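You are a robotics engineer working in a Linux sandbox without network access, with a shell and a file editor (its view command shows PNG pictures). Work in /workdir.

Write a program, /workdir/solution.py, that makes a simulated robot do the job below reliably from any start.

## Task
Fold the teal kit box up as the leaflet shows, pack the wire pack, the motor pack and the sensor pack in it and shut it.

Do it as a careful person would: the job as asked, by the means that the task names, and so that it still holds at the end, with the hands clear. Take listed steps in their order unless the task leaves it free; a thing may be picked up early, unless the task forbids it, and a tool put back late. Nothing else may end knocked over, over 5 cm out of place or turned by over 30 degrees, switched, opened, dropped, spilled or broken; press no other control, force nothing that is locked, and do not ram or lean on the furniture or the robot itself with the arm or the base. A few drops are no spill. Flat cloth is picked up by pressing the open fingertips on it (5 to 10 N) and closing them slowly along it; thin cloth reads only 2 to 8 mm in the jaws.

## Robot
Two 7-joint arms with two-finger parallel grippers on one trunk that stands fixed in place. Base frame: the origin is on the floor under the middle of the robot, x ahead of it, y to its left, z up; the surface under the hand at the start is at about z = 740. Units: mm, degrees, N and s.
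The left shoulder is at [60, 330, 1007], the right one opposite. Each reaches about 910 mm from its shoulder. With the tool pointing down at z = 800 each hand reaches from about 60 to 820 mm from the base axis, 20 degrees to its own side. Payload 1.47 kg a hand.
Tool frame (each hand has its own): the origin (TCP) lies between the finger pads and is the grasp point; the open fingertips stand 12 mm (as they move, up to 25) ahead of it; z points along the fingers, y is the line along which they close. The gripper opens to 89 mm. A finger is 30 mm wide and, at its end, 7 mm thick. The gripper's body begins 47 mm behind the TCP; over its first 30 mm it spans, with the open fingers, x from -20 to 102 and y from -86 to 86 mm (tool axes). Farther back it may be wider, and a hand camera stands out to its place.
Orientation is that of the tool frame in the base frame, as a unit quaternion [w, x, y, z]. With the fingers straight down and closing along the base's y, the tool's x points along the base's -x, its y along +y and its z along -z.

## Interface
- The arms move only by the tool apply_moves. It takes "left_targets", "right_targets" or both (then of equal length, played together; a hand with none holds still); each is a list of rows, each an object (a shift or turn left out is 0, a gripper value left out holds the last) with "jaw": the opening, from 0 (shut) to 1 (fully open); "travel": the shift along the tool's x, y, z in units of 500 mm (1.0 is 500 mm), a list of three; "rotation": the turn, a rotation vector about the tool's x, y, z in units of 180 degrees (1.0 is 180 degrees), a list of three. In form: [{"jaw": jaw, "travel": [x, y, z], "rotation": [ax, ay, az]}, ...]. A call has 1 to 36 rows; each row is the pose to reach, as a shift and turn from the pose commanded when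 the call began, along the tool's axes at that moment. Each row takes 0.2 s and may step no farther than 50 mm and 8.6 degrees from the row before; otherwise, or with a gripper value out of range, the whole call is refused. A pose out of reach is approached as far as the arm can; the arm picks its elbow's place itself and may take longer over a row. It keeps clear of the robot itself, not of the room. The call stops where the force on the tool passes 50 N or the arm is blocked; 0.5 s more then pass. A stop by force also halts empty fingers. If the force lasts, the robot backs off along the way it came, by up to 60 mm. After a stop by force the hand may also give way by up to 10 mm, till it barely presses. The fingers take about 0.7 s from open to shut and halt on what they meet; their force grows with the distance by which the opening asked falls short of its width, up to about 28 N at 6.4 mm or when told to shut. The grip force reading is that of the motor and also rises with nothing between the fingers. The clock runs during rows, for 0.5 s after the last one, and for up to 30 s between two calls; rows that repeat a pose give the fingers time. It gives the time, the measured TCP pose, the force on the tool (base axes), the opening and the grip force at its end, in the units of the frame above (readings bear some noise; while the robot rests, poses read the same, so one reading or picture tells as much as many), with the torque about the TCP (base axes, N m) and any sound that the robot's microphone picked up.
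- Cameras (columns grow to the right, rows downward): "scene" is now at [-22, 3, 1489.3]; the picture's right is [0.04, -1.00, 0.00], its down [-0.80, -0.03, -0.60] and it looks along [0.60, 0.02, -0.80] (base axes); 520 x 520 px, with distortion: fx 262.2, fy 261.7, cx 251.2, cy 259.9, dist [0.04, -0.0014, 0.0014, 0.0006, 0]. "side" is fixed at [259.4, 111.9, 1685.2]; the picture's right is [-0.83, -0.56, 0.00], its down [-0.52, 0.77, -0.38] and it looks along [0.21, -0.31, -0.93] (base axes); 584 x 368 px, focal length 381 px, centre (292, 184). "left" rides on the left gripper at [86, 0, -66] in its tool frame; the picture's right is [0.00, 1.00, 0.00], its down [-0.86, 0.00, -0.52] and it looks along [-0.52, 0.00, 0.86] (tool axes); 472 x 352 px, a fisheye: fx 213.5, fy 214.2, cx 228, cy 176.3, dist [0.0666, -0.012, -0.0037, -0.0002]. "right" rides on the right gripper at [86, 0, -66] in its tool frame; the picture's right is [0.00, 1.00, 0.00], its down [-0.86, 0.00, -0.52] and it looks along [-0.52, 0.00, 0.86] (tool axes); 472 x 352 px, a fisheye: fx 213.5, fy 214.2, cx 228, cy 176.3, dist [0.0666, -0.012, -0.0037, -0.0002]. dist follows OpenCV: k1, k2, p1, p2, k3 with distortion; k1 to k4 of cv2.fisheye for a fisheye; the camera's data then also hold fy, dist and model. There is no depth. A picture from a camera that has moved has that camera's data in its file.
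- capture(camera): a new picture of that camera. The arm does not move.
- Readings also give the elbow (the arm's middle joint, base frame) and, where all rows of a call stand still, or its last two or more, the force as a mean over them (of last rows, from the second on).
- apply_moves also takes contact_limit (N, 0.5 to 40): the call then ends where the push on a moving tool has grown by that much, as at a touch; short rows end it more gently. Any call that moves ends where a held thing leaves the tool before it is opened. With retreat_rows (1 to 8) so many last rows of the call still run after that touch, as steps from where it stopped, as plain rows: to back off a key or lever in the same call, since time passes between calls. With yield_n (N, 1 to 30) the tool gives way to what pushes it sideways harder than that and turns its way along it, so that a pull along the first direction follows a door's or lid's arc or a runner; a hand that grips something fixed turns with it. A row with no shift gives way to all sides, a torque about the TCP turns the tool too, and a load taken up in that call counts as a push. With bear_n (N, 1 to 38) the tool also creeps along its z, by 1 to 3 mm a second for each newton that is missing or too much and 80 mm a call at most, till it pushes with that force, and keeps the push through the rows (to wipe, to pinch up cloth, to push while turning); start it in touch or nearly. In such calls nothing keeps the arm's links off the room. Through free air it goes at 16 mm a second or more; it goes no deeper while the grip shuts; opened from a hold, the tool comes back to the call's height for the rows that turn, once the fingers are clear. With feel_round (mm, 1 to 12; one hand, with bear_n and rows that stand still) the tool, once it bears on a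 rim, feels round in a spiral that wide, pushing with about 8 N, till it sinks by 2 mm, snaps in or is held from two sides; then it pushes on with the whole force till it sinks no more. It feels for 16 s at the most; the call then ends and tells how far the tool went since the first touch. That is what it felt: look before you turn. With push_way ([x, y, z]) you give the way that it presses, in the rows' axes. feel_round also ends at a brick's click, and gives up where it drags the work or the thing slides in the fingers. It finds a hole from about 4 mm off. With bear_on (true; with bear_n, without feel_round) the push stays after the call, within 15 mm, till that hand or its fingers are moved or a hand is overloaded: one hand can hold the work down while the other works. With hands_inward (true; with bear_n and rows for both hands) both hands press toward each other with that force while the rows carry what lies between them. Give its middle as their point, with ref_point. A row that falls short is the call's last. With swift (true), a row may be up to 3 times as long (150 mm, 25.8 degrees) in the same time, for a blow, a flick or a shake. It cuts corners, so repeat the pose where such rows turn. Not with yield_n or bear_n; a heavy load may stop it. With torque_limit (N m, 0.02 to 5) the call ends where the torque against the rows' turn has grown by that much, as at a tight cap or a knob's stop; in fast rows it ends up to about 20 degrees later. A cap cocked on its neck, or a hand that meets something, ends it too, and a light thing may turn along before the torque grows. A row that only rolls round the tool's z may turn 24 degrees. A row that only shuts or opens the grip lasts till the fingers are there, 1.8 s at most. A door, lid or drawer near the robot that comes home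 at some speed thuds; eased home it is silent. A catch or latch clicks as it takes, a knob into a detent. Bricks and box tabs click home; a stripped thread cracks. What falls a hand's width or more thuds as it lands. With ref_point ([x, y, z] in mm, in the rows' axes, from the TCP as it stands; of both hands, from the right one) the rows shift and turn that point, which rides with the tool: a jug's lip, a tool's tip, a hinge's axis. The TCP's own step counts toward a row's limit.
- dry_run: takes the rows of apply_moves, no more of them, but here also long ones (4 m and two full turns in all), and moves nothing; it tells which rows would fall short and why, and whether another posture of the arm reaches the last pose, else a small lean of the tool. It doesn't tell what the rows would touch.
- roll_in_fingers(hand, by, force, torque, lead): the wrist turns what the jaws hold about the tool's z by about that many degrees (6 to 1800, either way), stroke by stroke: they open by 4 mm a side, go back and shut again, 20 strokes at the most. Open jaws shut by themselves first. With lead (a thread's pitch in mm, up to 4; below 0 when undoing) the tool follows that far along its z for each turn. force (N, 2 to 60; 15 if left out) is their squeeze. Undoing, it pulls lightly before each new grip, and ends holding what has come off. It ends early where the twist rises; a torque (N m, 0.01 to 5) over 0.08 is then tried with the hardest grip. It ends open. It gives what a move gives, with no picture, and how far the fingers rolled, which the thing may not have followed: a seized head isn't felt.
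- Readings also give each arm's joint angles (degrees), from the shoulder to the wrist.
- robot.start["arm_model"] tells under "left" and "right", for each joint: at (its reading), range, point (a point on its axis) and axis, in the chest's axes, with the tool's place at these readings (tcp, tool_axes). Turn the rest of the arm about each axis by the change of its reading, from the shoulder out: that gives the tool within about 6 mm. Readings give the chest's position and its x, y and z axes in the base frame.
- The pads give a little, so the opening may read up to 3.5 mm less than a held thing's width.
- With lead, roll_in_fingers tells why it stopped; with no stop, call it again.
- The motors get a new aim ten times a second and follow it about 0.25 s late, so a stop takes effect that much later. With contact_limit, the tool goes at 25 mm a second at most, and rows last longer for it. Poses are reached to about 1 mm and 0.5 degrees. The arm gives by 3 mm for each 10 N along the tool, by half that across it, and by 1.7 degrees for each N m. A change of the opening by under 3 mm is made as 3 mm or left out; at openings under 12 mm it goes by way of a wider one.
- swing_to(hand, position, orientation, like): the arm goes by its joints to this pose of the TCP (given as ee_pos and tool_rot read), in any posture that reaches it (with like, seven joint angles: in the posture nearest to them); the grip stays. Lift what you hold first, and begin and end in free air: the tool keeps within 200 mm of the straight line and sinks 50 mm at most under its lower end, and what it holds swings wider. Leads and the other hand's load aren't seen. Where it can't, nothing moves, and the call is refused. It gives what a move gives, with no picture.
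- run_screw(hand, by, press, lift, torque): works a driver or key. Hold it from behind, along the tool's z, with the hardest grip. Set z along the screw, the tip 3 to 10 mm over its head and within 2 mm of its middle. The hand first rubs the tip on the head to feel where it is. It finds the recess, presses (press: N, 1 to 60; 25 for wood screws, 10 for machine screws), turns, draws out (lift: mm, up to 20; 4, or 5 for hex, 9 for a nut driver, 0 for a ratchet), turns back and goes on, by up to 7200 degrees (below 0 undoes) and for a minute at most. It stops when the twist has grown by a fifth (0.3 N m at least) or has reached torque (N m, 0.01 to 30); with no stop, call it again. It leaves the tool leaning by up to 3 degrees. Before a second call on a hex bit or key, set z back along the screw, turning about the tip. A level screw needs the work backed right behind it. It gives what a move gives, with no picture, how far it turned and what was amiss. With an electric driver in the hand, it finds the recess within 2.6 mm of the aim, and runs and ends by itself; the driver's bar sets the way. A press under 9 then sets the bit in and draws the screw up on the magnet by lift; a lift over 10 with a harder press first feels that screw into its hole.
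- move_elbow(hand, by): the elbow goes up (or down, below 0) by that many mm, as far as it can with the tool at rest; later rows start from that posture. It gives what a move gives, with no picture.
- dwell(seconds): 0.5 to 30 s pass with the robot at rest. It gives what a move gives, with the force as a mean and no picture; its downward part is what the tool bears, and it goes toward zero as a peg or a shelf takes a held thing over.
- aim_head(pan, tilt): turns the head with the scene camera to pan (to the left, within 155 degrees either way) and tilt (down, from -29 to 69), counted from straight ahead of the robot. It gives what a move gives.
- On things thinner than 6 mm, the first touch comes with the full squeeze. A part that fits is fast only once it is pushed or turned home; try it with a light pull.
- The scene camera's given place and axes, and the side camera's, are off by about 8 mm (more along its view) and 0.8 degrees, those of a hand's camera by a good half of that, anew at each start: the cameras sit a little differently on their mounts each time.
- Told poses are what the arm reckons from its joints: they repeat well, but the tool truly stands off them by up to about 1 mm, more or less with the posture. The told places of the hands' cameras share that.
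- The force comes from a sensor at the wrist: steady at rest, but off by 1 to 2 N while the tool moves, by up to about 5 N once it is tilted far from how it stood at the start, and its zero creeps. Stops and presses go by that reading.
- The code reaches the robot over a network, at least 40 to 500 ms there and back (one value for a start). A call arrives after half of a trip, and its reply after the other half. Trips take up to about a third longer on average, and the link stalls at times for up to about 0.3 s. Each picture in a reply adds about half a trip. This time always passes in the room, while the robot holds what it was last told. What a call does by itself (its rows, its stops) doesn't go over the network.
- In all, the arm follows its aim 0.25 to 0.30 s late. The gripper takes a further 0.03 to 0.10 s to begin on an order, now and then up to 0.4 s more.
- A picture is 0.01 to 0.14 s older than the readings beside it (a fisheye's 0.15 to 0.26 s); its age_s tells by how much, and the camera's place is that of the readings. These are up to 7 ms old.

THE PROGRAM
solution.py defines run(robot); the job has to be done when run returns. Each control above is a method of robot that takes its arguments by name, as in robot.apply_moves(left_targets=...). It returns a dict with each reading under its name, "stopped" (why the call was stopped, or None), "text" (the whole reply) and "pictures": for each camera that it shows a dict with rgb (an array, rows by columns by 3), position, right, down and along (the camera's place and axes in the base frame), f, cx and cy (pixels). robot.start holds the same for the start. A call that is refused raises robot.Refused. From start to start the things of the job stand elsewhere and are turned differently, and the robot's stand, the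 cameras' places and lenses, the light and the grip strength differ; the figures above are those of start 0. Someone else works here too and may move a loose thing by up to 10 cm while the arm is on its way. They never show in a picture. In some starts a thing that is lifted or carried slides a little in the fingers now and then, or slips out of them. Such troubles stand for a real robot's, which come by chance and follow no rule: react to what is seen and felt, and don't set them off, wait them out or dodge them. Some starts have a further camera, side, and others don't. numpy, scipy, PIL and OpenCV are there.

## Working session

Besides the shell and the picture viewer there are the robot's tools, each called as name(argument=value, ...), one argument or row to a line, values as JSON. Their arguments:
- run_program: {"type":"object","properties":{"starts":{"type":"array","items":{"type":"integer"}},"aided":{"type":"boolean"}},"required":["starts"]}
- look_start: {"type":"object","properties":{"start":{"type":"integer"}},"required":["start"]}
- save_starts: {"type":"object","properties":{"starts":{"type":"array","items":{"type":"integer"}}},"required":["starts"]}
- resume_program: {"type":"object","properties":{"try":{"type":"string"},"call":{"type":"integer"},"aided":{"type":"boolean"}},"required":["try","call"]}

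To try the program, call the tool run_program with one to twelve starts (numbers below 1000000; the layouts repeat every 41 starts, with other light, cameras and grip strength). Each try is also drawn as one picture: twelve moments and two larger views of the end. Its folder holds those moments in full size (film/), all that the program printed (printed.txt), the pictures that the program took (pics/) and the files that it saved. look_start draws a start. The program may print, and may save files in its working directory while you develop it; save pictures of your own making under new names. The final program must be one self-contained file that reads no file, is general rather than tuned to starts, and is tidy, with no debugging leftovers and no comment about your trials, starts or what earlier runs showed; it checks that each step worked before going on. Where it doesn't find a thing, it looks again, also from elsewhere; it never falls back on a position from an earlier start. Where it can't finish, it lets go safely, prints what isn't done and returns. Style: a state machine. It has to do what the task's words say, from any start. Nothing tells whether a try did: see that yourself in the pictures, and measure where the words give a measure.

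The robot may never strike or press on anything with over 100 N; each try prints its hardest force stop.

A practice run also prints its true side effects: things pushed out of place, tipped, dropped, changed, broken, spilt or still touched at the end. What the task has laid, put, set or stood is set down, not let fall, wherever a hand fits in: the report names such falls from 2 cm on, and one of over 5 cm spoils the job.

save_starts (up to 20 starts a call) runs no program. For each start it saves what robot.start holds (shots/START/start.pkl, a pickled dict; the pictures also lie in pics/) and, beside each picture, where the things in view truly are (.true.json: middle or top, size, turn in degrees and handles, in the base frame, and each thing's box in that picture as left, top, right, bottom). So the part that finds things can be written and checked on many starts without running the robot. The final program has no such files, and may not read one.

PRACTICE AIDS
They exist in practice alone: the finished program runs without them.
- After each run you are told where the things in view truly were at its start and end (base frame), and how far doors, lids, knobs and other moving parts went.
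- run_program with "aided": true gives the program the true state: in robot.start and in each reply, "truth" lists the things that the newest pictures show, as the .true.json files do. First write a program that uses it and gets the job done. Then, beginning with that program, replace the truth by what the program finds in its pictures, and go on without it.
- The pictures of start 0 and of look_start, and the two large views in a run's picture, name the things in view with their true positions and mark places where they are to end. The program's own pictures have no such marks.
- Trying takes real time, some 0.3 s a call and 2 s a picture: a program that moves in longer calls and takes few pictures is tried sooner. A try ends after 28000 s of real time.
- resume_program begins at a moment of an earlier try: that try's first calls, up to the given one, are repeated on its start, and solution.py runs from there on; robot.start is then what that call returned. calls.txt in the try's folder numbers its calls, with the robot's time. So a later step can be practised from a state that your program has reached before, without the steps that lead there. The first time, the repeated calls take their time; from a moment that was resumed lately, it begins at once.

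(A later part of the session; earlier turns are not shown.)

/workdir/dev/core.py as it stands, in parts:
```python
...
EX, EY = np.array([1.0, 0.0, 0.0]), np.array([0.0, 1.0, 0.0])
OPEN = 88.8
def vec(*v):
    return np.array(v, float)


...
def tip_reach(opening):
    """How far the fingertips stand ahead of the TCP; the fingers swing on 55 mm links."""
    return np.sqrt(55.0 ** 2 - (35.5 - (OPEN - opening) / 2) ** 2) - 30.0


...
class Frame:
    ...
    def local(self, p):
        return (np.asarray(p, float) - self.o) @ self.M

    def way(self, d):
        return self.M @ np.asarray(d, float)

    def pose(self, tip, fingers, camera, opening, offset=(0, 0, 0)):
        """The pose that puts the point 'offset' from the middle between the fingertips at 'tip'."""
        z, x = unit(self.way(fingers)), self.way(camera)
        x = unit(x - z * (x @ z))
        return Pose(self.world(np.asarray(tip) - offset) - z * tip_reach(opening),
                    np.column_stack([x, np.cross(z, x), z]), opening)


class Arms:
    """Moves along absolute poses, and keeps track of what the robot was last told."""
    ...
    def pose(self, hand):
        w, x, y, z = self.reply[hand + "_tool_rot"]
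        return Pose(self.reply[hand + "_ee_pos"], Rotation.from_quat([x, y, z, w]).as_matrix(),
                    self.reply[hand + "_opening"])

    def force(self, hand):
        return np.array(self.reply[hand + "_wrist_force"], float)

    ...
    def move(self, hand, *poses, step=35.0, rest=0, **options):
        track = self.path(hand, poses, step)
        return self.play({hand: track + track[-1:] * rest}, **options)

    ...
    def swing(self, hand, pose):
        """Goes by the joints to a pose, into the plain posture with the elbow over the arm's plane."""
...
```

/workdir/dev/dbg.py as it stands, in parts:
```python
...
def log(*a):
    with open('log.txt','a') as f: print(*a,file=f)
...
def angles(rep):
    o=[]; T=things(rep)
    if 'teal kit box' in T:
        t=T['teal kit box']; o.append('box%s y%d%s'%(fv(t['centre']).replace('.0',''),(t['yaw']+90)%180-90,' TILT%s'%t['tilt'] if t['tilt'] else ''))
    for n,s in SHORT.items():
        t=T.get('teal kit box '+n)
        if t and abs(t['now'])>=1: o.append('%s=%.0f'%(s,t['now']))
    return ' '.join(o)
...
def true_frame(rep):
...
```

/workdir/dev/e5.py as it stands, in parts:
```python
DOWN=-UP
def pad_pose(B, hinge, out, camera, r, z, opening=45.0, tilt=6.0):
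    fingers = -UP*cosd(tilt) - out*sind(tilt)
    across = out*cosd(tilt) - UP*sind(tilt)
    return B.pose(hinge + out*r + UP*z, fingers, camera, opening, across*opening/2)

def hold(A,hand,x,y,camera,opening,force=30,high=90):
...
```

```bash
cd /workdir && ls && cat dev/core.py && cat dev/dbg.py && cat dev/e5.py && cat L
```

```text
L
dev
pics
runs
shots
solution.py
start0
summ.py
v
import numpy as np
import cv2
from scipy.spatial.transform import Rotation

UP = np.array([0.0, 0.0, 1.0])
EX, EY = np.array([1.0, 0.0, 0.0]), np.array([0.0, 1.0, 0.0])
OPEN = 88.8


def vec(*v):
    return np.array(v, float)


def unit(v):
    return np.asarray(v, float) / np.linalg.norm(v)


def sind(a):
    return np.sin(np.radians(a))


def cosd(a):
    return np.cos(np.radians(a))


def turn(axis, degrees):
    return Rotation.from_rotvec(unit(axis) * np.radians(degrees)).as_matrix()


def tip_reach(opening):
    """How far the fingertips stand ahead of the TCP; the fingers swing on 55 mm links."""
    return np.sqrt(55.0 ** 2 - (35.5 - (OPEN - opening) / 2) ** 2) - 30.0


class Pose:
    def __init__(self, p, R, opening):
        self.p, self.R, self.opening = np.asarray(p, float), R, opening

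    def shifted(self, d):
        return Pose(self.p + d, self.R, self.opening)

    def opened(self, opening):
        return Pose(self.p, self.R, opening)

    def towards(self, other, step, angle=7.0):
        """Evenly spaced poses from here (left out) to the other."""
        rv = Rotation.from_matrix(self.R.T @ other.R).as_rotvec()
        n = int(max(1, np.ceil(np.linalg.norm(other.p - self.p) / step - 1e-6),
                    np.ceil(np.degrees(np.linalg.norm(rv)) / angle)))
        return [Pose(self.p + (other.p - self.p) * t, self.R @ Rotation.from_rotvec(rv * t).as_matrix(),
                     self.opening + (other.opening - self.opening) * t) for t in np.arange(1, n + 1) / n]


class Frame:
    """The box's frame: x across it away from the robot, y towards its front wall, z up from the table.

    It is left-handed where the lid lies on the robot's left, which mirrors every move."""

    def __init__(self, x, y, z, yaw, hand=1):
        self.o, self.yaw, self.hand = vec(x, y, z), yaw, hand
        self.M = turn(UP, yaw) @ np.diag([1.0, hand, 1.0])

    def world(self, p):
        return self.o + np.asarray(p, float) @ self.M.T

    def local(self, p):
        return (np.asarray(p, float) - self.o) @ self.M

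    def way(self, d):
        return self.M @ np.asarray(d, float)

    def pose(self, tip, fingers, camera, opening, offset=(0, 0, 0)):
        """The pose that puts the point 'offset' from the middle between the fingertips at 'tip'."""
        z, x = unit(self.way(fingers)), self.way(camera)
        x = unit(x - z * (x @ z))
        return Pose(self.world(np.asarray(tip) - offset) - z * tip_reach(opening),
                    np.column_stack([x, np.cross(z, x), z]), opening)


class Arms:
    """Moves along absolute poses, and keeps track of what the robot was last told."""

    def __init__(self, robot):
        self.robot, self.reply = robot, robot.start
        self.told = {h: self.pose(h) for h in ("left", "right")}

    def pose(self, hand):
        w, x, y, z = self.reply[hand + "_tool_rot"]
        return Pose(self.reply[hand + "_ee_pos"], Rotation.from_quat([x, y, z, w]).as_matrix(),
                    self.reply[hand + "_opening"])

    def force(self, hand):
        return np.array(self.reply[hand + "_wrist_force"], float)

    def resync(self, hand):
        self.told[hand] = self.pose(hand).opened(self.told[hand].opening)

    def rows(self, hand, poses):
        start = self.told[hand]
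        return [{"travel": (start.R.T @ (q.p - start.p) / 500).tolist(),
                 "rotation": (Rotation.from_matrix(start.R.T @ q.R).as_rotvec() / np.pi).tolist(),
                 "jaw": float(np.clip(q.opening / OPEN, 0, 1))} for q in poses]

    def path(self, hand, poses, step=35.0):
        out, last = [], self.told[hand]
        for q in poses:
            out += last.towards(q, step)
            last = q
        return out

    def play(self, tracks, **options):
        """Runs the hands' tracks together; tells whether they ran to their end."""
        n = max(len(t) for t in tracks.values())
        tracks = {h: t + t[-1:] * (n - len(t)) for h, t in tracks.items()}
        calls = -(-n // 24) if n > 36 or self.turns_far(tracks) else 1
        for part in np.array_split(np.arange(n), calls):
            rows = {h + "_targets": self.rows(h, [t[i] for i in part]) for h, t in tracks.items()}
            self.reply = self.robot.apply_moves(**rows, **options)
            for h, t in tracks.items():
                self.told[h] = t[part[-1]]
            note(self, 'call')
            if self.reply["stopped"]:
                for h in self.told:
                    self.resync(h)
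                return False
        return True

    def turns_far(self, tracks):
        return any(np.trace(self.told[h].R.T @ q.R) < -0.95 for h, t in tracks.items() for q in t)

    def move(self, hand, *poses, step=35.0, rest=0, **options):
        track = self.path(hand, poses, step)
        return self.play({hand: track + track[-1:] * rest}, **options)

    def wait(self, seconds):
        while seconds > 0:
            self.reply = self.robot.dwell(seconds=max(0.5, min(30, seconds)))
            seconds -= 30

    def swing(self, hand, pose):
        """Goes by the joints to a pose, into the plain posture with the elbow over the arm's plane."""
        side = 1 if hand == "left" else -1
        first = -side * np.degrees(np.arctan2(pose.p[1] - 330 * side, pose.p[0] - 60))
        last = (first + side * np.degrees(np.arctan2(pose.R[1, 0], pose.R[0, 0])) + 180) % 360 - 180
        x, y, z, w = Rotation.from_matrix(pose.R).as_quat()
        self.reply = self.robot.swing_to(hand=hand, position=pose.p.tolist(), orientation=[w, x, y, z],
                                         like=[first, -15, 0, 130, 0, 65, last])
        self.resync(hand)

import pickle, json
from PIL import Image
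DBG={'B':None}
def log(*a):
    with open('log.txt','a') as f: print(*a,file=f)
def fv(v): return '('+' '.join('%.1f'%x for x in v)+')'
SHORT={'inner wall':'IW','wall top':'WT','front wall':'FW','back wall':'BW','lid':'LID','lid flap':'FLAP','left lid wing':'LW','right lid wing':'RW','left side':'LS','right side':'RS','left front ear':'LFE','right front ear':'RFE','left back ear':'LBE','right back ear':'RBE'}
def things(rep): return {t['name']:t for t in rep.get('truth',[])}
def angles(rep):
    o=[]; T=things(rep)
    if 'teal kit box' in T:
        t=T['teal kit box']; o.append('box%s y%d%s'%(fv(t['centre']).replace('.0',''),(t['yaw']+90)%180-90,' TILT%s'%t['tilt'] if t['tilt'] else ''))
    for n,s in SHORT.items():
        t=T.get('teal kit box '+n)
        if t and abs(t['now'])>=1: o.append('%s=%.0f'%(s,t['now']))
    return ' '.join(o)
def note(A,tag,hands=None):
    r=A.reply; B=DBG['B']
    extra=[l[:160] for l in r['text'].split('\n') if any(w in l for w in ('sound','hear','reach','stopped','click','thud','robot itself','slid'))]
    if tag=='call':
        if extra: log('   !',*extra)
        return
    s=''
    for h in hands or ('left','right'):
        q=A.pose(h); tip=q.p+q.R[:,2]*tip_reach(min(q.opening,OPEN))
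        s+=' %s%s F%s o%.0f'%(h[0].upper(),fv(B.local(tip)),fv(A.force(h)@B.M),q.opening)
    log('%.0fs'%r['time'],tag,'|'+s,'|',angles(r))
def snap(A,cam,name):
    d=A.robot.capture(camera=cam); p=d['pictures'][cam]; p['truth']=d.get('truth'); p['reply']={k:v for k,v in d.items() if k not in('pictures','truth')}
    pickle.dump(p,open(name+'.pkl','wb')); Image.fromarray(p['rgb']).save(name+'.png'); return p
def true_frame(rep):
    T=things(rep); b=T['teal kit box']; yaw=(b['yaw']+90)%180-90; hand=1 if abs(b['yaw'])>90 else -1
    P=[(0,0)];Q=[b['centre'][:2]]
    for n,p in (('front wall',(0,71.5)),('back wall',(0,-71.5)),('left side',(86.5*hand,0)),('right side',(-86.5*hand,0))):
        t=T.get('teal kit box '+n)
        if t: P.append((p[0],p[1]*hand)); Q.append(t['pivot'][:2])
    P=np.array(P,float);Q=np.array(Q,float)
    if len(P)>=3:
        a=P-P.mean(0);c=Q-Q.mean(0); y2=np.degrees(np.arctan2((a[:,0]*c[:,1]-a[:,1]*c[:,0]).sum(),(a*c).sum()))
        yaw=np.clip(y2,yaw-0.5,yaw+0.5)
    o=Q.mean(0)-turn(UP,yaw)[:2,:2]@P.mean(0)
    DBG['B']=Frame(o[0],o[1],740,yaw,hand); return DBG['B']

DOWN=-UP
def pad_pose(B, hinge, out, camera, r, z, opening=45.0, tilt=6.0):
    fingers = -UP*cosd(tilt) - out*sind(tilt)
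    across = out*cosd(tilt) - UP*sind(tilt)
    return B.pose(hinge + out*r + UP*z, fingers, camera, opening, across*opening/2)

def hold(A,hand,x,y,camera,opening,force=30,high=90):
    B=true_frame(A.reply)
    q=B.pose((x,y,3),DOWN,camera,opening)
    A.move(hand,q.shifted(UP*high),q.shifted(UP*8))
    A.move(hand,q,step=4); note(A,'touch',[hand]); f0=A.force(hand)
    t=q.shifted(-UP*4)
    for i in range(4):
        A.move(hand,t,step=3,rest=1); note(A,'hold',[hand])
        f=A.force(hand)-f0
        if f[2]>force-4: break
        t=t.shifted(vec(f[0]/2.5,f[1]/2.5,-min(7,(force-f[2])/2.0)))

def lift(A,hand,hinge,out,camera,length,push=7,top=45,high=90):
    B=true_frame(A.reply)
    P=lambda r,z: pad_pose(B,hinge,out,camera,r,z)
    A.move(hand,P(length+8,high),P(length+8,10)); f0=A.force(hand)
    A.move(hand,P(length+8,-0.5),step=4); note(A,'table',[hand])
    d=3
    for i in range(4):
        A.move(hand,P(length-d,-0.5),step=4,rest=1); note(A,'edge')
        n=(A.force(hand)-f0)@B.way(out)
        if n>push-1.5: break
        d+=min(4,(push-n)/1.5)
    A.play({hand:[P((length-d)*cosd(a),(length-d)*sind(a)+0.7) for a in np.linspace(2,top,14)]}); note(A,'lifted')
    A.move(hand,P(length+4,length*sind(top)+4),step=6); note(A,'let go',[hand])

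def over(A,hand,hinge,out,camera,length,a0,a1):
    B=true_frame(A.reply)
    P=lambda r,z: pad_pose(B,hinge,out,camera,r,z)
    def at(a):
        if a<=90: return P(length*cosd(a)+1.5*sind(a), max(5,length*sind(a)-10))
        r=length-11.5
        return P(r*cosd(a)+1.5*sind(a),1.5+r*sind(a)-1.5*cosd(a))
    return [at(a) for a in np.linspace(a0,a1,int(abs(a1-a0)/9)+2)],P

def run(robot):
    A=Arms(robot); B=true_frame(A.reply)
    A.swing('left',B.pose((0,200,250),DOWN,EX,OPEN)); log(A.reply['left_joint angles'])
    A.swing('right',B.pose((-60,-100,250),DOWN,-EY,OPEN)); log(A.reply['right_joint angles'])
    hold(A,'left',0,100,EX,OPEN)
    for s,T in ((-1,[0,5,10,30,60]),(1,[10])):
        hinge=vec(86.5*s,-25,0); out=EX*s
        lift(A,'right',hinge,out,-EY,50.5)
        for k,t in enumerate(T):
            tr,P=over(A,'right',hinge,out,-EY,50.5,15 if k==0 else 55,137)
            A.move('right',*([P(54,6)] if k==0 else []),*tr,step=15); note(A,'over',['right'])
            if t: A.wait(t); note(A,'held %d'%t,['right'])
            A.move('right',*over(A,'right',hinge,out,-EY,50.5,137,55)[0],step=15); note(A,'rel',['right'])
        A.move('right',P(30,90))
    snap(A,'scene','a')
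#!/bin/bash
d=$(ls -d /workdir/runs/* | tail -1); echo $d; cat $d/log.txt | tail -${1:-100}
```

```bash
cd /workdir && cat dev/vis.py && ls runs && ls runs/012* && cat shots/22/pics/*scene*.true.json | head -80
```

```text
import numpy as np, cv2, pickle, json
from PIL import Image
def project(c,P):
    P=np.asarray(P,float); d=P-np.asarray(c['position'])
    x,y,z=d@np.asarray(c['right']),d@np.asarray(c['down']),d@np.asarray(c['along'])
    fx=c['f']; fy=c.get('fy',fx); k=c.get('dist'); m=c.get('model')
    if m=='fisheye':
        r=np.hypot(x,y)+1e-9; t=np.arctan2(r,z); t2=t*t
        td=t*(1+t2*(k[0]+t2*(k[1]+t2*(k[2]+t2*k[3])))); u,v=x/r*td,y/r*td
        bad=t>1.4
    else:
        bad=z<1; z=np.where(bad,1,z); u,v=x/z,y/z
        if k is not None:
            r2=u*u+v*v; g=1+r2*(k[0]+r2*(k[1]+r2*k[4]))
            u,v=u*g+2*k[2]*u*v+k[3]*(r2+2*u*u),v*g+k[2]*(r2+2*v*v)+2*k[3]*u*v
    o=np.stack([c['cx']+fx*u,c['cy']+fy*v],-1); o[bad]=-1e4
    return o
def loadpic(path):
    if path.endswith('.pkl'): return pickle.load(open(path,'rb'))
    c=json.load(open(path[:-4]+'.json')); c['rgb']=np.array(Image.open(path).convert('RGB')); return c
def rect(c,org,ex,ey,xr,yr,res=0.5):
    xs=np.arange(xr[0],xr[1],res); ys=np.arange(yr[0],yr[1],res)
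    X,Y=np.meshgrid(xs,ys); P=np.asarray(org)+X[...,None]*np.asarray(ex)+Y[...,None]*np.asarray(ey)
    uv=project(c,P).astype(np.float32)
    return cv2.remap(c['rgb'],uv[...,0],uv[...,1],cv2.INTER_CUBIC)
def grid(im,xr,yr,res,step=10):
    im=im.copy(); ov=im.copy()
    for x in range(int(np.ceil(xr[0]/step))*step,int(xr[1]),step):
        px=int(round((x-xr[0])/res)); cv2.line(ov,(px,0),(px,im.shape[0]),(255,255,0) if x%50==0 else (255,255,255),1)
        if x%20==0: cv2.putText(im,str(x),(px-10,12),0,0.4,(255,0,0),1); cv2.putText(ov,str(x),(px-10,12),0,0.4,(255,0,0),1)
    for y in range(int(np.ceil(yr[0]/step))*step,int(yr[1]),step):
        py=int(round((y-yr[0])/res)); cv2.line(ov,(0,py),(im.shape[1],py),(255,255,0) if y%50==0 else (255,255,255),1)
        if y%20==0: cv2.putText(im,str(y),(0,py+4),0,0.4,(255,0,0),1); cv2.putText(ov,str(y),(0,py+4),0,0.4,(255,0,0),1)
    return cv2.addWeighted(im,0.7,ov,0.3,0)
004_start0
005_start0
006_start0
007_start0
008_start0
009_start0
010_start0
011_start0
012_start22
a.pkl
a.png
calls.txt
film
film.png
log.txt
pics
printed.txt
solution.py
{"time_s": 0.0, "things": [{"name": "teal kit box", "centre": [400.0, -81.0, 741.0], "size": [173.0, 143.0, 3.0], "yaw": -177.0, "tilt": 0, "foot_top_z": [740.0, 743.0], "box": [256, 231, 300, 275]}, {"name": "wire pack", "centre": [312.0, 132.0, 749.0], "size": [84.0, 36.0, 18.0], "yaw": -173.0, "tilt": 0, "foot_top_z": [740.0, 758.0], "box": [207, 260, 219, 285]}, {"name": "teal kit box inside", "top": [400.0, -83.0, 743.0], "size": [146.0, 106.0], "yaw": -177.0}, {"name": "motor pack", "centre": [325.0, 207.0, 751.0], "size": [56.0, 40.0, 22.0], "yaw": -143.0, "tilt": 0, "foot_top_z": [740.0, 762.0], "box": [182, 258, 201, 278]}, {"name": "sensor pack", "centre": [463.0, 208.0, 749.0],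 "size": [62.0, 42.0, 18.0], "yaw": 122.0, "tilt": 0, "foot_top_z": [740.0, 758.0], "box": [186, 226, 207, 243]}, {"name": "teal kit box back wall", "centre": [405.0, -179.0, 741.0], "moves": "turns", "axis": [-1.0, -0.05, 0.0], "pivot": [404.0, -153.0, 741.0], "now": -0.0, "shut_open": [90.0, 0.0], "box": [294, 231, 316, 274]}, {"name": "teal kit box left back ear", "centre": [517.0, -173.0, 741.0], "handles": [[508.0, -195.0, 741.0]], "moves": "turns", "axis": [-1.0, -0.05, 0.0], "pivot": [516.0, -144.0, 741.0], "now": 0.0, "shut_open": [90.0, 0.0], "box": [292, 221, 309, 231]}, {"name": "teal kit box left side", "centre": [512.0, -76.0, 741.0], "moves": "turns", "axis": [0.05, -1.0, 0.0], "pivot": [486.0, -77.0, 741.0], "now": -0.0, "shut_open": [90.0, 0.0], "box": [256, 220, 293, 232]}, {"name": "box leaflet", "centre": [683.0, -178.0, 873.0], "size": [420.0, 193.0, 265.0], "yaw": -90.0, "tilt": 0, "foot_top_z": [740.0, 1005.0], "box": [246, 118, 380, 212]}, {"name": "teal kit box lid", "centre": [409.0, -271.0, 741.0], "moves": "turns", "axis": [-1.0, -0.05, 0.0], "pivot": [406.0, -204.0, 741.0], "now": -0.0, "shut_open": [90.0, 0.0], "box": [309, 231, 355, 273]}, {"name": "teal kit box front wall", "centre": [395.0, 16.0, 741.0], "moves": "turns", "axis": [1.0, 0.05, 0.0], "pivot": [396.0, -10.0, 741.0], "now": -0.0, "shut_open": [90.0, 0.0], "box": [242, 232, 258, 276]}, {"name": "teal kit box left lid wing", "centre": [511.0, -269.0, 741.0], "handles": [[527.0, -280.0, 741.0]], "moves": "turns", "axis": [0.05, -1.0, 0.0], "pivot": [491.0, -267.0, 741.0], "now": 0.0, "shut_open": [90.0, 0.0], "box": [310, 222, 343, 232]}, {"name": "teal kit box right back ear", "centre": [293.0, -184.0, 741.0], "handles": [[298.0, -205.0, 741.0]], "moves": "turns", "axis": [-1.0,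 -0.05, 0.0], "pivot": [291.0, -155.0, 741.0], "now": 0.0, "shut_open": [90.0, 0.0], "box": [299, 274, 318, 288]}, {"name": "teal kit box right side", "centre": [288.0, -87.0, 741.0], "moves": "turns", "axis": [-0.05, 1.0, 0.0], "pivot": [314.0, -86.0, 741.0], "now": -0.0, "shut_open": [90.0, 0.0], "box": [258, 273, 301, 289]}, {"name": "teal kit box left front ear", "centre": [507.0, 21.0, 741.0], "handles": [[496.0, 44.0, 741.0]], "moves": "turns", "axis": [1.0, 0.05, 0.0], "pivot": [509.0, -8.0, 741.0], "now": -0.0, "shut_open": [90.0, 0.0], "box": [240, 222, 257, 232]}, {"name": "teal kit box wall top", "centre": [394.0, 45.0, 741.0], "moves": "turns", "axis": [1.0, 0.05, 0.0], "pivot": [394.0, 41.0, 741.0], "now": -0.0, "shut_open": [90.0, 0.0], "box": [240, 233, 242, 274]}]}
```

```bash
cd /workdir && cat runs/012_start22/log.txt | head -50; cat start0/pics/000_scene.json; ls start0/pics pics; cat runs/011_start0/log.txt | head -40
```

```text
[33.1, -16.1, -0.2, 127.8, -0.1, 68.4, 36.1]
[24.6, -31.0, 2.0, 139.7, 1.1, 71.2, 112.9]
14s touch | L(-0.3 99.3 3.2) F(0.2 -0.6 1.1) o89 | box(400 -82 741) y3
15s hold | L(-0.4 99.2 2.9) F(-2.6 2.1 9.0) o89 | box(400 -82 741) y3
16s hold | L(-0.3 99.0 2.7) F(-5.6 4.3 23.2) o89 | box(400 -82 741) y3
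18s hold | L(-0.3 99.2 2.7) F(-2.3 2.4 26.4) o89 | box(400 -82 741) y3
19s hold | L(-0.3 99.4 2.6) F(-2.6 4.0 32.0) o89 | box(400 -82 741) y3
22s table | R(-123.0 -25.0 2.8) F(-0.7 -1.2 4.2) o45 | box(400 -82 741) y3
24s edge | L(-0.8 99.6 2.6) F(-2.1 3.8 31.7) o89 R(-114.0 -24.5 2.7) F(-6.2 0.8 6.3) o46 | box(400 -82 741) y3
27s lifted | L(-0.6 99.6 2.6) F(-2.2 3.7 31.8) o89 R(-98.0 -25.2 37.0) F(0.1 -0.1 -0.2) o45 | box(401 -82 741) y3
29s let go | R(-118.9 -25.3 42.1) F(0.2 -0.3 0.1) o45 | box(401 -82 741) y3
33s over | R(-37.2 -25.1 31.8) F(-0.2 -0.1 0.0) o45 | box(401 -82 741) y3
36s rel | R(-95.1 -25.2 33.9) F(0.5 0.2 0.3) o45 | box(401 -82 741) y3
39s over | R(-36.7 -25.6 31.1) F(0.1 -0.2 -0.1) o45 | box(401 -82 741) y3
44s held 5 | R(-37.0 -25.6 31.3) F(0.1 -0.3 -0.1) o45 | box(401 -82 741) y3
47s rel | R(-94.9 -25.1 34.2) F(0.3 -0.3 0.0) o45 | box(401 -82 741) y3
50s over | R(-37.1 -24.5 31.6) F(0.5 0.3 -0.1) o45 | box(401 -82 741) y3
61s held 10 | R(-36.9 -24.6 31.5) F(0.3 0.1 -0.3) o45 | box(401 -82 741) y3
64s rel | R(-95.1 -24.9 33.5) F(0.5 -0.1 -0.1) o45 | box(401 -82 741) y3
66s over | R(-37.4 -25.2 30.9) F(0.5 -0.1 -0.4) o45 | box(401 -82 741) y3
97s held 30 | R(-37.7 -25.1 31.0) F(0.4 -0.1 0.1) o45 | box(401 -82 741) y3
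100s rel | R(-95.2 -25.1 33.6) F(0.5 -0.2 0.0) o45 | box(401 -82 741) y3
103s over | R(-36.7 -25.6 31.3) F(0.3 -0.3 0.1) o45 | box(401 -82 741) y3
164s held 60 | R(-37.1 -25.5 31.3) F(0.3 0.1 -0.1) o45 | box(401 -82 741) y3
167s rel | R(-94.6 -25.2 33.7) F(0.6 0.1 -0.1) o45 | box(401 -82 741) y3
172s table | R(123.6 -24.8 2.7) F(-0.3 -0.5 2.5) o45 | box(401 -82 741) y3
174s edge | L(-0.4 100.5 2.4) F(-2.1 2.6 29.0) o90 R(114.2 -25.0 2.7) F(2.6 -0.3 3.0) o46 | box(401 -82 741) y3
175s edge | L(-0.6 100.4 2.4) F(-2.5 2.5 29.3) o90 R(112.9 -25.2 3.2) F(7.1 0.1 0.1) o46 | box(400 -82 741) y3
178s lifted | L(-0.8 100.2 2.3) F(-2.6 2.3 29.3) o90 R(95.9 -25.0 33.9) F(0.6 0.3 -0.1) o45 | box(400 -83 741) y3
180s let go | R(118.9 -25.5 40.9) F(0.3 0.5 -0.2) o45 | box(400 -83 741) y3
184s over | R(36.7 -24.2 30.8) F(0.3 0.2 -0.1) o45 | box(400 -83 741) y3
195s held 10 | R(36.9 -24.4 31.0) F(0.4 -0.0 -0.2) o45 | box(400 -83 741) y3
198s rel | R(95.3 -25.0 33.2) F(0.2 -0.0 0.3) o45 | box(400 -83 741) y3
{"position": [-22.0, 3.0, 1489.3], "right": [0.0385, -0.9993, 0.0], "down": [-0.802, -0.0309, -0.5966], "along": [0.5961, 0.0229, -0.8026], "f": 262.2, "cx": 251.2, "cy": 259.9, "fy": 261.7, "dist": [0.04, -0.0014, 0.0014, 0.0006, 0], "model": "radial", "age_s": 0.018}pics:

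start0/pics:
000_left.json
000_left.png
000_right.json
000_right.png
000_scene.json
000_scene.png
000_side.json
000_side.png
134 | L p(29.5 48.6 25.9) F(0.8 3.2 24.4) o0 R p(-67.4 -39.9 56.3) F(-1.5 -0.5 0.9) o0 | box[414, -181, 741] y179.0 t0 RS=131
held | L p(29.5 48.6 25.9) F(0.8 2.8 24.1) o0 R p(-67.4 -39.9 56.4) F(-1.1 -0.7 1.3) o0 | box[414, -181, 741] y179.0 t0 RS=131
   rel | L p(29.5 48.5 25.9) F(0.6 3.0 24.3) o0 R p(-135.1 -40.4 84.4) F(0.4 0.1 0.1) o0 | box[414, -181, 741] y179.0 t0 RS=77
134 | L p(29.5 48.5 25.9) F(0.6 3.3 24.5) o0 R p(-67.4 -40.2 56.3) F(-1.7 -0.8 1.2) o0 | box[414, -181, 741] y179.0 t0 RS=131
   rel | L p(29.5 48.5 25.9) F(0.9 3.1 24.1) o0 R p(-135.0 -40.4 85.3) F(0.2 0.6 0.3) o0 | box[414, -181, 741] y179.0 t0 RS=77
134 | L p(29.4 48.4 25.9) F(0.4 3.0 24.4) o0 R p(-67.0 -40.3 56.0) F(-1.2 -0.6 1.5) o0 | box[414, -181, 741] y179.0 t0 RS=132
   rel | L p(29.4 48.4 25.9) F(0.6 2.9 24.3) o0 R p(-134.8 -40.6 84.6) F(0.1 -0.1 0.3) o0 | box[414, -181, 741] y179.0 t0 RS=77
160 | L p(29.4 48.4 25.9) F(0.4 3.2 25.4) o0 R p(-58.5 -39.8 46.3) F(-11.5 -3.3 19.8) o0 | box[414, -181, 741] y180.0 t0 RS=147 RBE=-26 RFE=-26
   rel | L p(29.5 48.3 25.9) F(0.1 4.1 26.0) o0 R p(-135.1 -40.4 84.5) F(0.1 0.2 0.2) o0 | box[414, -181, 741] y180.0 t0 RS=81 RBE=-12 RFE=-12
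175 | L p(29.5 48.3 25.9) F(-0.2 3.8 25.9) o0 R p(-54.2 -39.9 37.9) F(-11.8 -4.8 26.5) o0 | box[414, -182, 741] y180.0 t0 RBE=-77 RS=161 RFE=-77
STOP stopped in row 5 (right hand): the force on the tool passed its limit 
press | L p(30.4 49.1 27.4) F(-0.8 2.2 2.4) o0 R p(-52.1 -39.2 39.9) F(-2.5 -1.5 9.6) o0 | box[416, -181, 741] y180.0 t0 RBE=-73 RS=159 RFE=-73
   rel | L p(31.2 48.2 27.0) F(0.3 1.5 3.4) o0 R p(-136.0 -40.5 81.6) F(0.6 0.3 0.4) o0 | box[417, -182, 741] y180.0 t0 RBE=-39 RS=90 RFE=-39
rev 60 | L p(27.9 45.8 29.2) F(-4.1 0.1 6.8) o0 R p(-95.9 -39.9 61.6) F(4.8 0.7 5.7) o0 | box[406, -184, 744] y178.0 t1 RS=69 RBE=-29 RFE=-35
   rel | L p(29.8 47.3 27.0) F(-0.9 -0.3 3.1) o0 R p(-70.9 -40.6 95.7) F(0.3 0.2 0.1) o0 | box[407, -184, 741] y178.0 t0 RS=80 RBE=-30 RFE=-35
rev 30 | L p(28.3 46.4 29.0) F(-4.9 0.5 7.3) o0 R p(-112.2 -40.8 46.7) F(3.2 -1.6 5.5) o0 | box[393, -185, 743] y179.0 t1 RS=54 RBE=-24 BW=1 RFE=-20 LBE=1
   rel | L p(30.2 48.0 27.0) F(-1.0 0.4 3.2) o0 R p(-70.9 -40.9 96.1) F(0.3 0.4 0.1) o0 | box[394, -184, 741] y179.0 t0 RS=71 RBE=-30 RFE=-30 LBE=1
rev 5 | L p(29.4 48.2 26.9) F(-2.3 0.8 4.5) o0 R p(-119.5 -39.7 31.0) F(0.1 -0.1 9.3) o0 | box[386, -183, 741] y-180.0 t0 RS=24 RBE=-29 RFE=-29 LBE=1
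   rel | L p(30.3 48.3 26.8) F(-1.3 0.5 3.9) o0 R p(-71.2 -40.7 96.1) F(0.5 0.4 0.1) o0 | box[387, -183, 741] y180.0 t0 RS=54 RBE=-30 LBE=1 RFE=-30
STOP stopped in row 2 (right hand): the force on the tool passed its limit 
STOP stopped in row 1 (right hand): the force on the tool passed its limit 
STOP stopped in row 2 (right hand): the force on the tool passed its limit 
100 | L p(31.0 49.0 27.7) F(-0.1 0.5 -0.3) o0 R p(-146.8 -41.3 60.4) F(-1.8 0.8 4.5) o0 | box[390, -184, 741] y-180.0 t0 RS=54 RBE=-32 RFE=-34 LBE=1
   rel | L p(30.6 48.5 27.7) F(-0.5 0.5 -0.1) o0 R p(-135.0 -39.9 84.0) F(0.3 0.4 0.1) o0 | box[390, -184, 741] y-180.0 t0 RS=54 RBE=-32 RFE=-34 LBE=1
```

View /workdir/runs/012_start22/film.png

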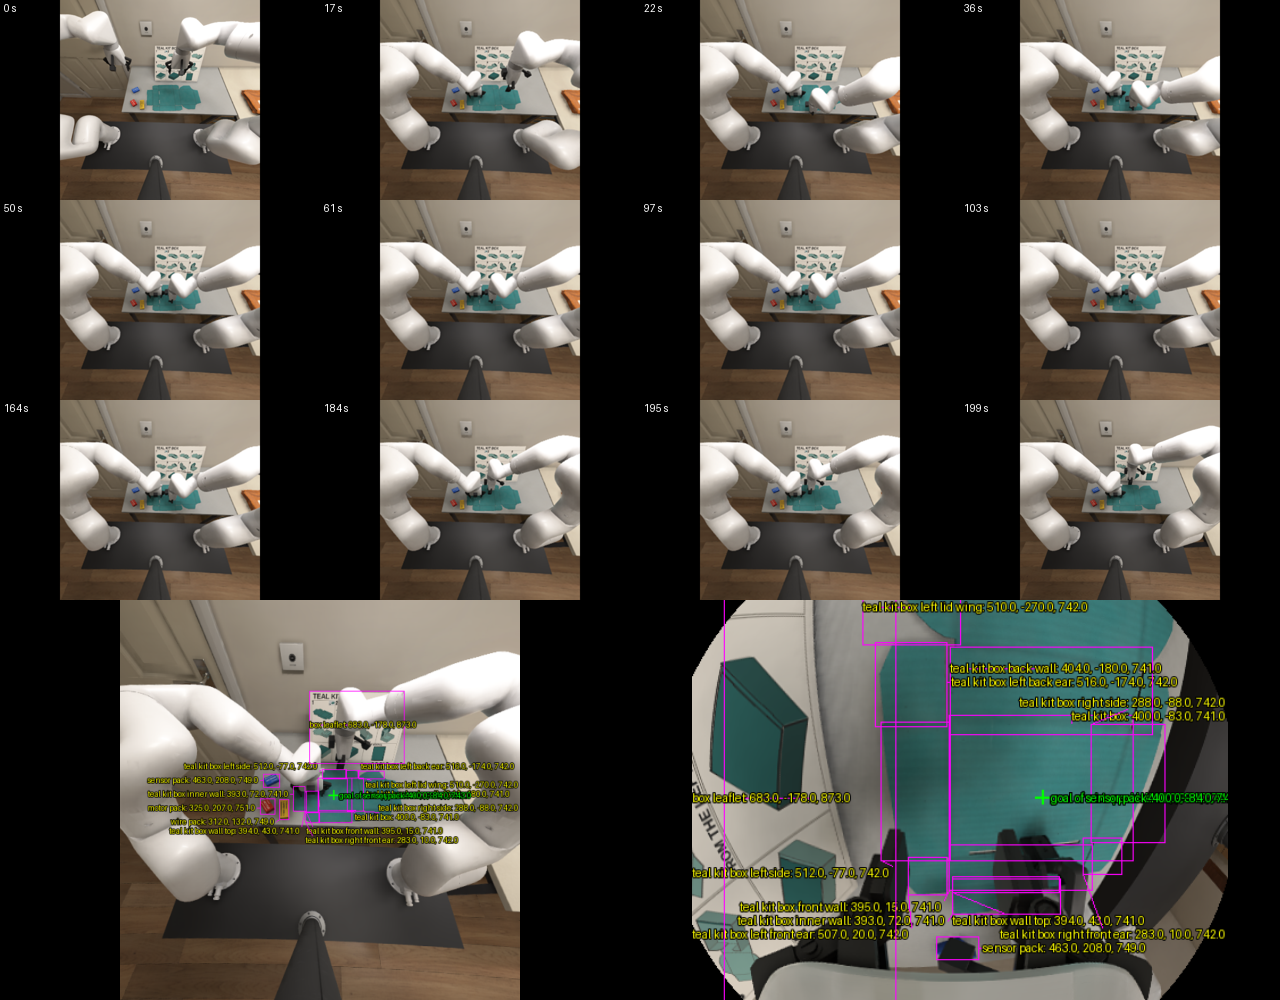

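```bash
cd /workdir/dev && sed -n '1,/^def lift/p' e5.py | head -n -1 > prim0.py && cat > e6.py <<'EOF'

def probe(A,hand,hinge,out,camera,length,push,tilt,opening,top=16):
    B=true_frame(A.reply)
    P=lambda r,z: pad_pose(B,hinge,out,camera,r,z,opening,tilt)
    log('--- push',push,'tilt',tilt,'opening',opening,'out',out)
    def nt(tag):
        q=A.pose(hand); tip=q.p+q.R[:,2]*tip_reach(min(q.opening,OPEN))
        y=q.R[:,1]*np.sign(q.R[:,1]@B.way(out)); c=B.local(tip+y*q.opening/2)-hinge; f=(A.force(hand)-f0)@B.M
        log('  %s r%.1f z%.1f N%.1f Fz%.1f o%.1f'%(tag,c@out,c[2],f@out,f[2],q.opening),angles(A.reply))
    A.move(hand,P(length+6,25),P(length+6,6),rest=1); f0=A.force(hand)
    A.move(hand,P(length+6,-0.5),step=4,rest=1); nt('table')
    d=push/2.0; z=-0.5
    for i in range(3):
        A.move(hand,P(length-d,z),step=4,rest=1); nt('edge')
        f=(A.force(hand)-f0); n=f@B.way(out)
        if n>push-1 and 0.5<f[2]<4: break
        d+=min(4,(push-n)/1.7); z+=np.clip((f[2]-2)/2,-1.5,1.5)
    for dz in (2,4,6,8,11,14):
        A.move(hand,P(length-d-dz**2/100,z+dz),step=4); nt('up%d'%dz)
    A.move(hand,P(length+6,14),step=6)

def run(robot):
    A=Arms(robot); B=true_frame(A.reply)
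    A.swing('left',B.pose((0,200,250),DOWN,EX,OPEN))
    A.swing('right',B.pose((-60,-100,250),DOWN,-EY,OPEN))
    hold(A,'left',0,100,EX,OPEN,force=38)
    for s in (-1,1):
        hinge=vec(86.5*s,-25,0); out=EX*s
        A.move('right',pad_pose(B,hinge,out,-EY,56,60))
        for push,tilt,op in ((8,6,45),(8,3,80),(14,6,45)) if s<0 else ((8,3,80),(8,20,45),(14,3,80)):
            probe(A,'right',hinge,out,-EY,50.5,push,tilt,op)
        A.move('right',pad_pose(B,hinge,out,-EY,56,80))
EOF
cat core.py dbg.py prim0.py e6.py > ../solution.py
```

```text
(no output)
```

run_program(
  starts=[22],
  aided=true,
)

```text
start 22: the program ran to its end; ended at 101 s after 82 calls; force stops 0; side effects: starter box is still touched; starter box inner is still touched; picture: runs/013_start22/film.png
truly, at the start (base frame, mm): teal kit box middle [400.0, -81.0, 741.0], turned -177.0 degrees; wire pack middle [312.0, 132.0, 749.0], turned -173.0 degrees; teal kit box inside top [400.0, -83.0, 743.0], turned -177.0 degrees; motor pack middle [325.0, 207.0, 751.0], turned -143.0 degrees; sensor pack middle [463.0, 208.0, 749.0], turned 122.0 degrees; teal kit box back wall middle [405.0, -179.0, 741.0], turned to -0.0 degrees (shut 90.0, open 0.0); teal kit box left back ear middle [517.0, -173.0, 741.0], turned to 0.0 degrees (shut 90.0, open 0.0); teal kit box left side middle [512.0, -76.0, 741.0], turned to -0.0 degrees (shut 90.0, open 0.0); box leaflet middle [683.0, -178.0, 873.0], turned -90.0 degrees; teal kit box lid middle [409.0, -271.0, 741.0], turned to -0.0 degrees (shut 90.0, open 0.0); teal kit box front wall middle [395.0, 16.0, 741.0], turned to -0.0 degrees (shut 90.0, open 0.0); teal kit box left lid wing middle [511.0, -269.0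, 741.0], turned to 0.0 degrees (shut 90.0, open 0.0); teal kit box right back ear middle [293.0, -184.0, 741.0], turned to 0.0 degrees (shut 90.0, open 0.0); teal kit box right side middle [288.0, -87.0, 741.0], turned to -0.0 degrees (shut 90.0, open 0.0); teal kit box left front ear middle [507.0, 21.0, 741.0], turned to -0.0 degrees (shut 90.0, open 0.0); teal kit box wall top middle [394.0, 45.0, 741.0], turned to -0.0 degrees (shut 90.0, open 0.0)
truly, at the end (base frame, mm): teal kit box middle [400.0, -85.0, 741.0], turned -177.0 degrees; wire pack middle [312.0, 132.0, 749.0], turned -173.0 degrees; teal kit box inside top [400.0, -86.0, 743.0], turned -177.0 degrees; motor pack middle [325.0, 207.0, 751.0], turned -143.0 degrees; sensor pack middle [463.0, 208.0, 749.0], turned 122.0 degrees; teal kit box front wall middle [395.0, 13.0, 741.0], turned to 0.0 degrees (shut 90.0, open 0.0); teal kit box wall top middle [394.0, 41.0, 741.0], turned to -0.5 degrees (shut 90.0, open 0.0); teal kit box inner wall middle [393.0, 70.0, 741.0], turned to 0.5 degrees (shut 90.0, open 0.0); teal kit box left side middle [512.0, -80.0, 743.0], turned to 2.2 degrees (shut 90.0, open 0.0); teal kit box right front ear middle [283.0, 8.0, 742.0], turned to 0.0 degrees (shut 90.0, open 0.0); teal kit box left front ear middle [507.0, 18.0, 743.0], turned to 0.0 degrees (shut 90.0, open 0.0); teal kit box left back ear middle [516.0, -176.0, 743.0], turned to 0.0 degrees (shut 90.0, open 0.0); teal kit box right side middle [288.0, -90.0, 741.0], turned to 0.0 degrees (shut 90.0, open 0.0); box leaflet middle [687.0, -178.0, 873.0], turned -91.0 degrees; teal kit box back wall middle [404.0, -182.0, 741.0], turned to 0.0 degrees (shut 90.0, open 0.0); teal kit box left lid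 wing middle [509.0, -272.0, 742.0], turned to 0.0 degrees (shut 90.0, open 0.0)
truly, parts that move: teal kit box back wall turns from 90 (shut) to 0 (open) degrees: -0 at the start, -0 to -0 on the way, 0 at the end; teal kit box left back ear turns from 90 (shut) to 0 (open) degrees: 0 at the start, 0 to 0 on the way, 0 at the end; teal kit box left side turns from 90 (shut) to 0 (open) degrees: -0 at the start, -0 to 17.3 on the way, 2.2 at the end; teal kit box lid turns from 90 (shut) to 0 (open) degrees: -0 at the start, -0 to -0 on the way, -0 at the end; teal kit box front wall turns from 90 (shut) to 0 (open) degrees: -0 at the start, -0 to -0 on the way, 0 at the end; teal kit box left lid wing turns from 90 (shut) to 0 (open) degrees: 0 at the start, 0 to 0 on the way, 0 at the end; teal kit box right back ear turns from 90 (shut) to 0 (open) degrees: 0 at the start, 0 to 0 on the way, 0 at the end; teal kit box right side turns from 90 (shut) to 0 (open) degrees: -0 at the start, -0 to 13.7 on the way, 0 at the end
```

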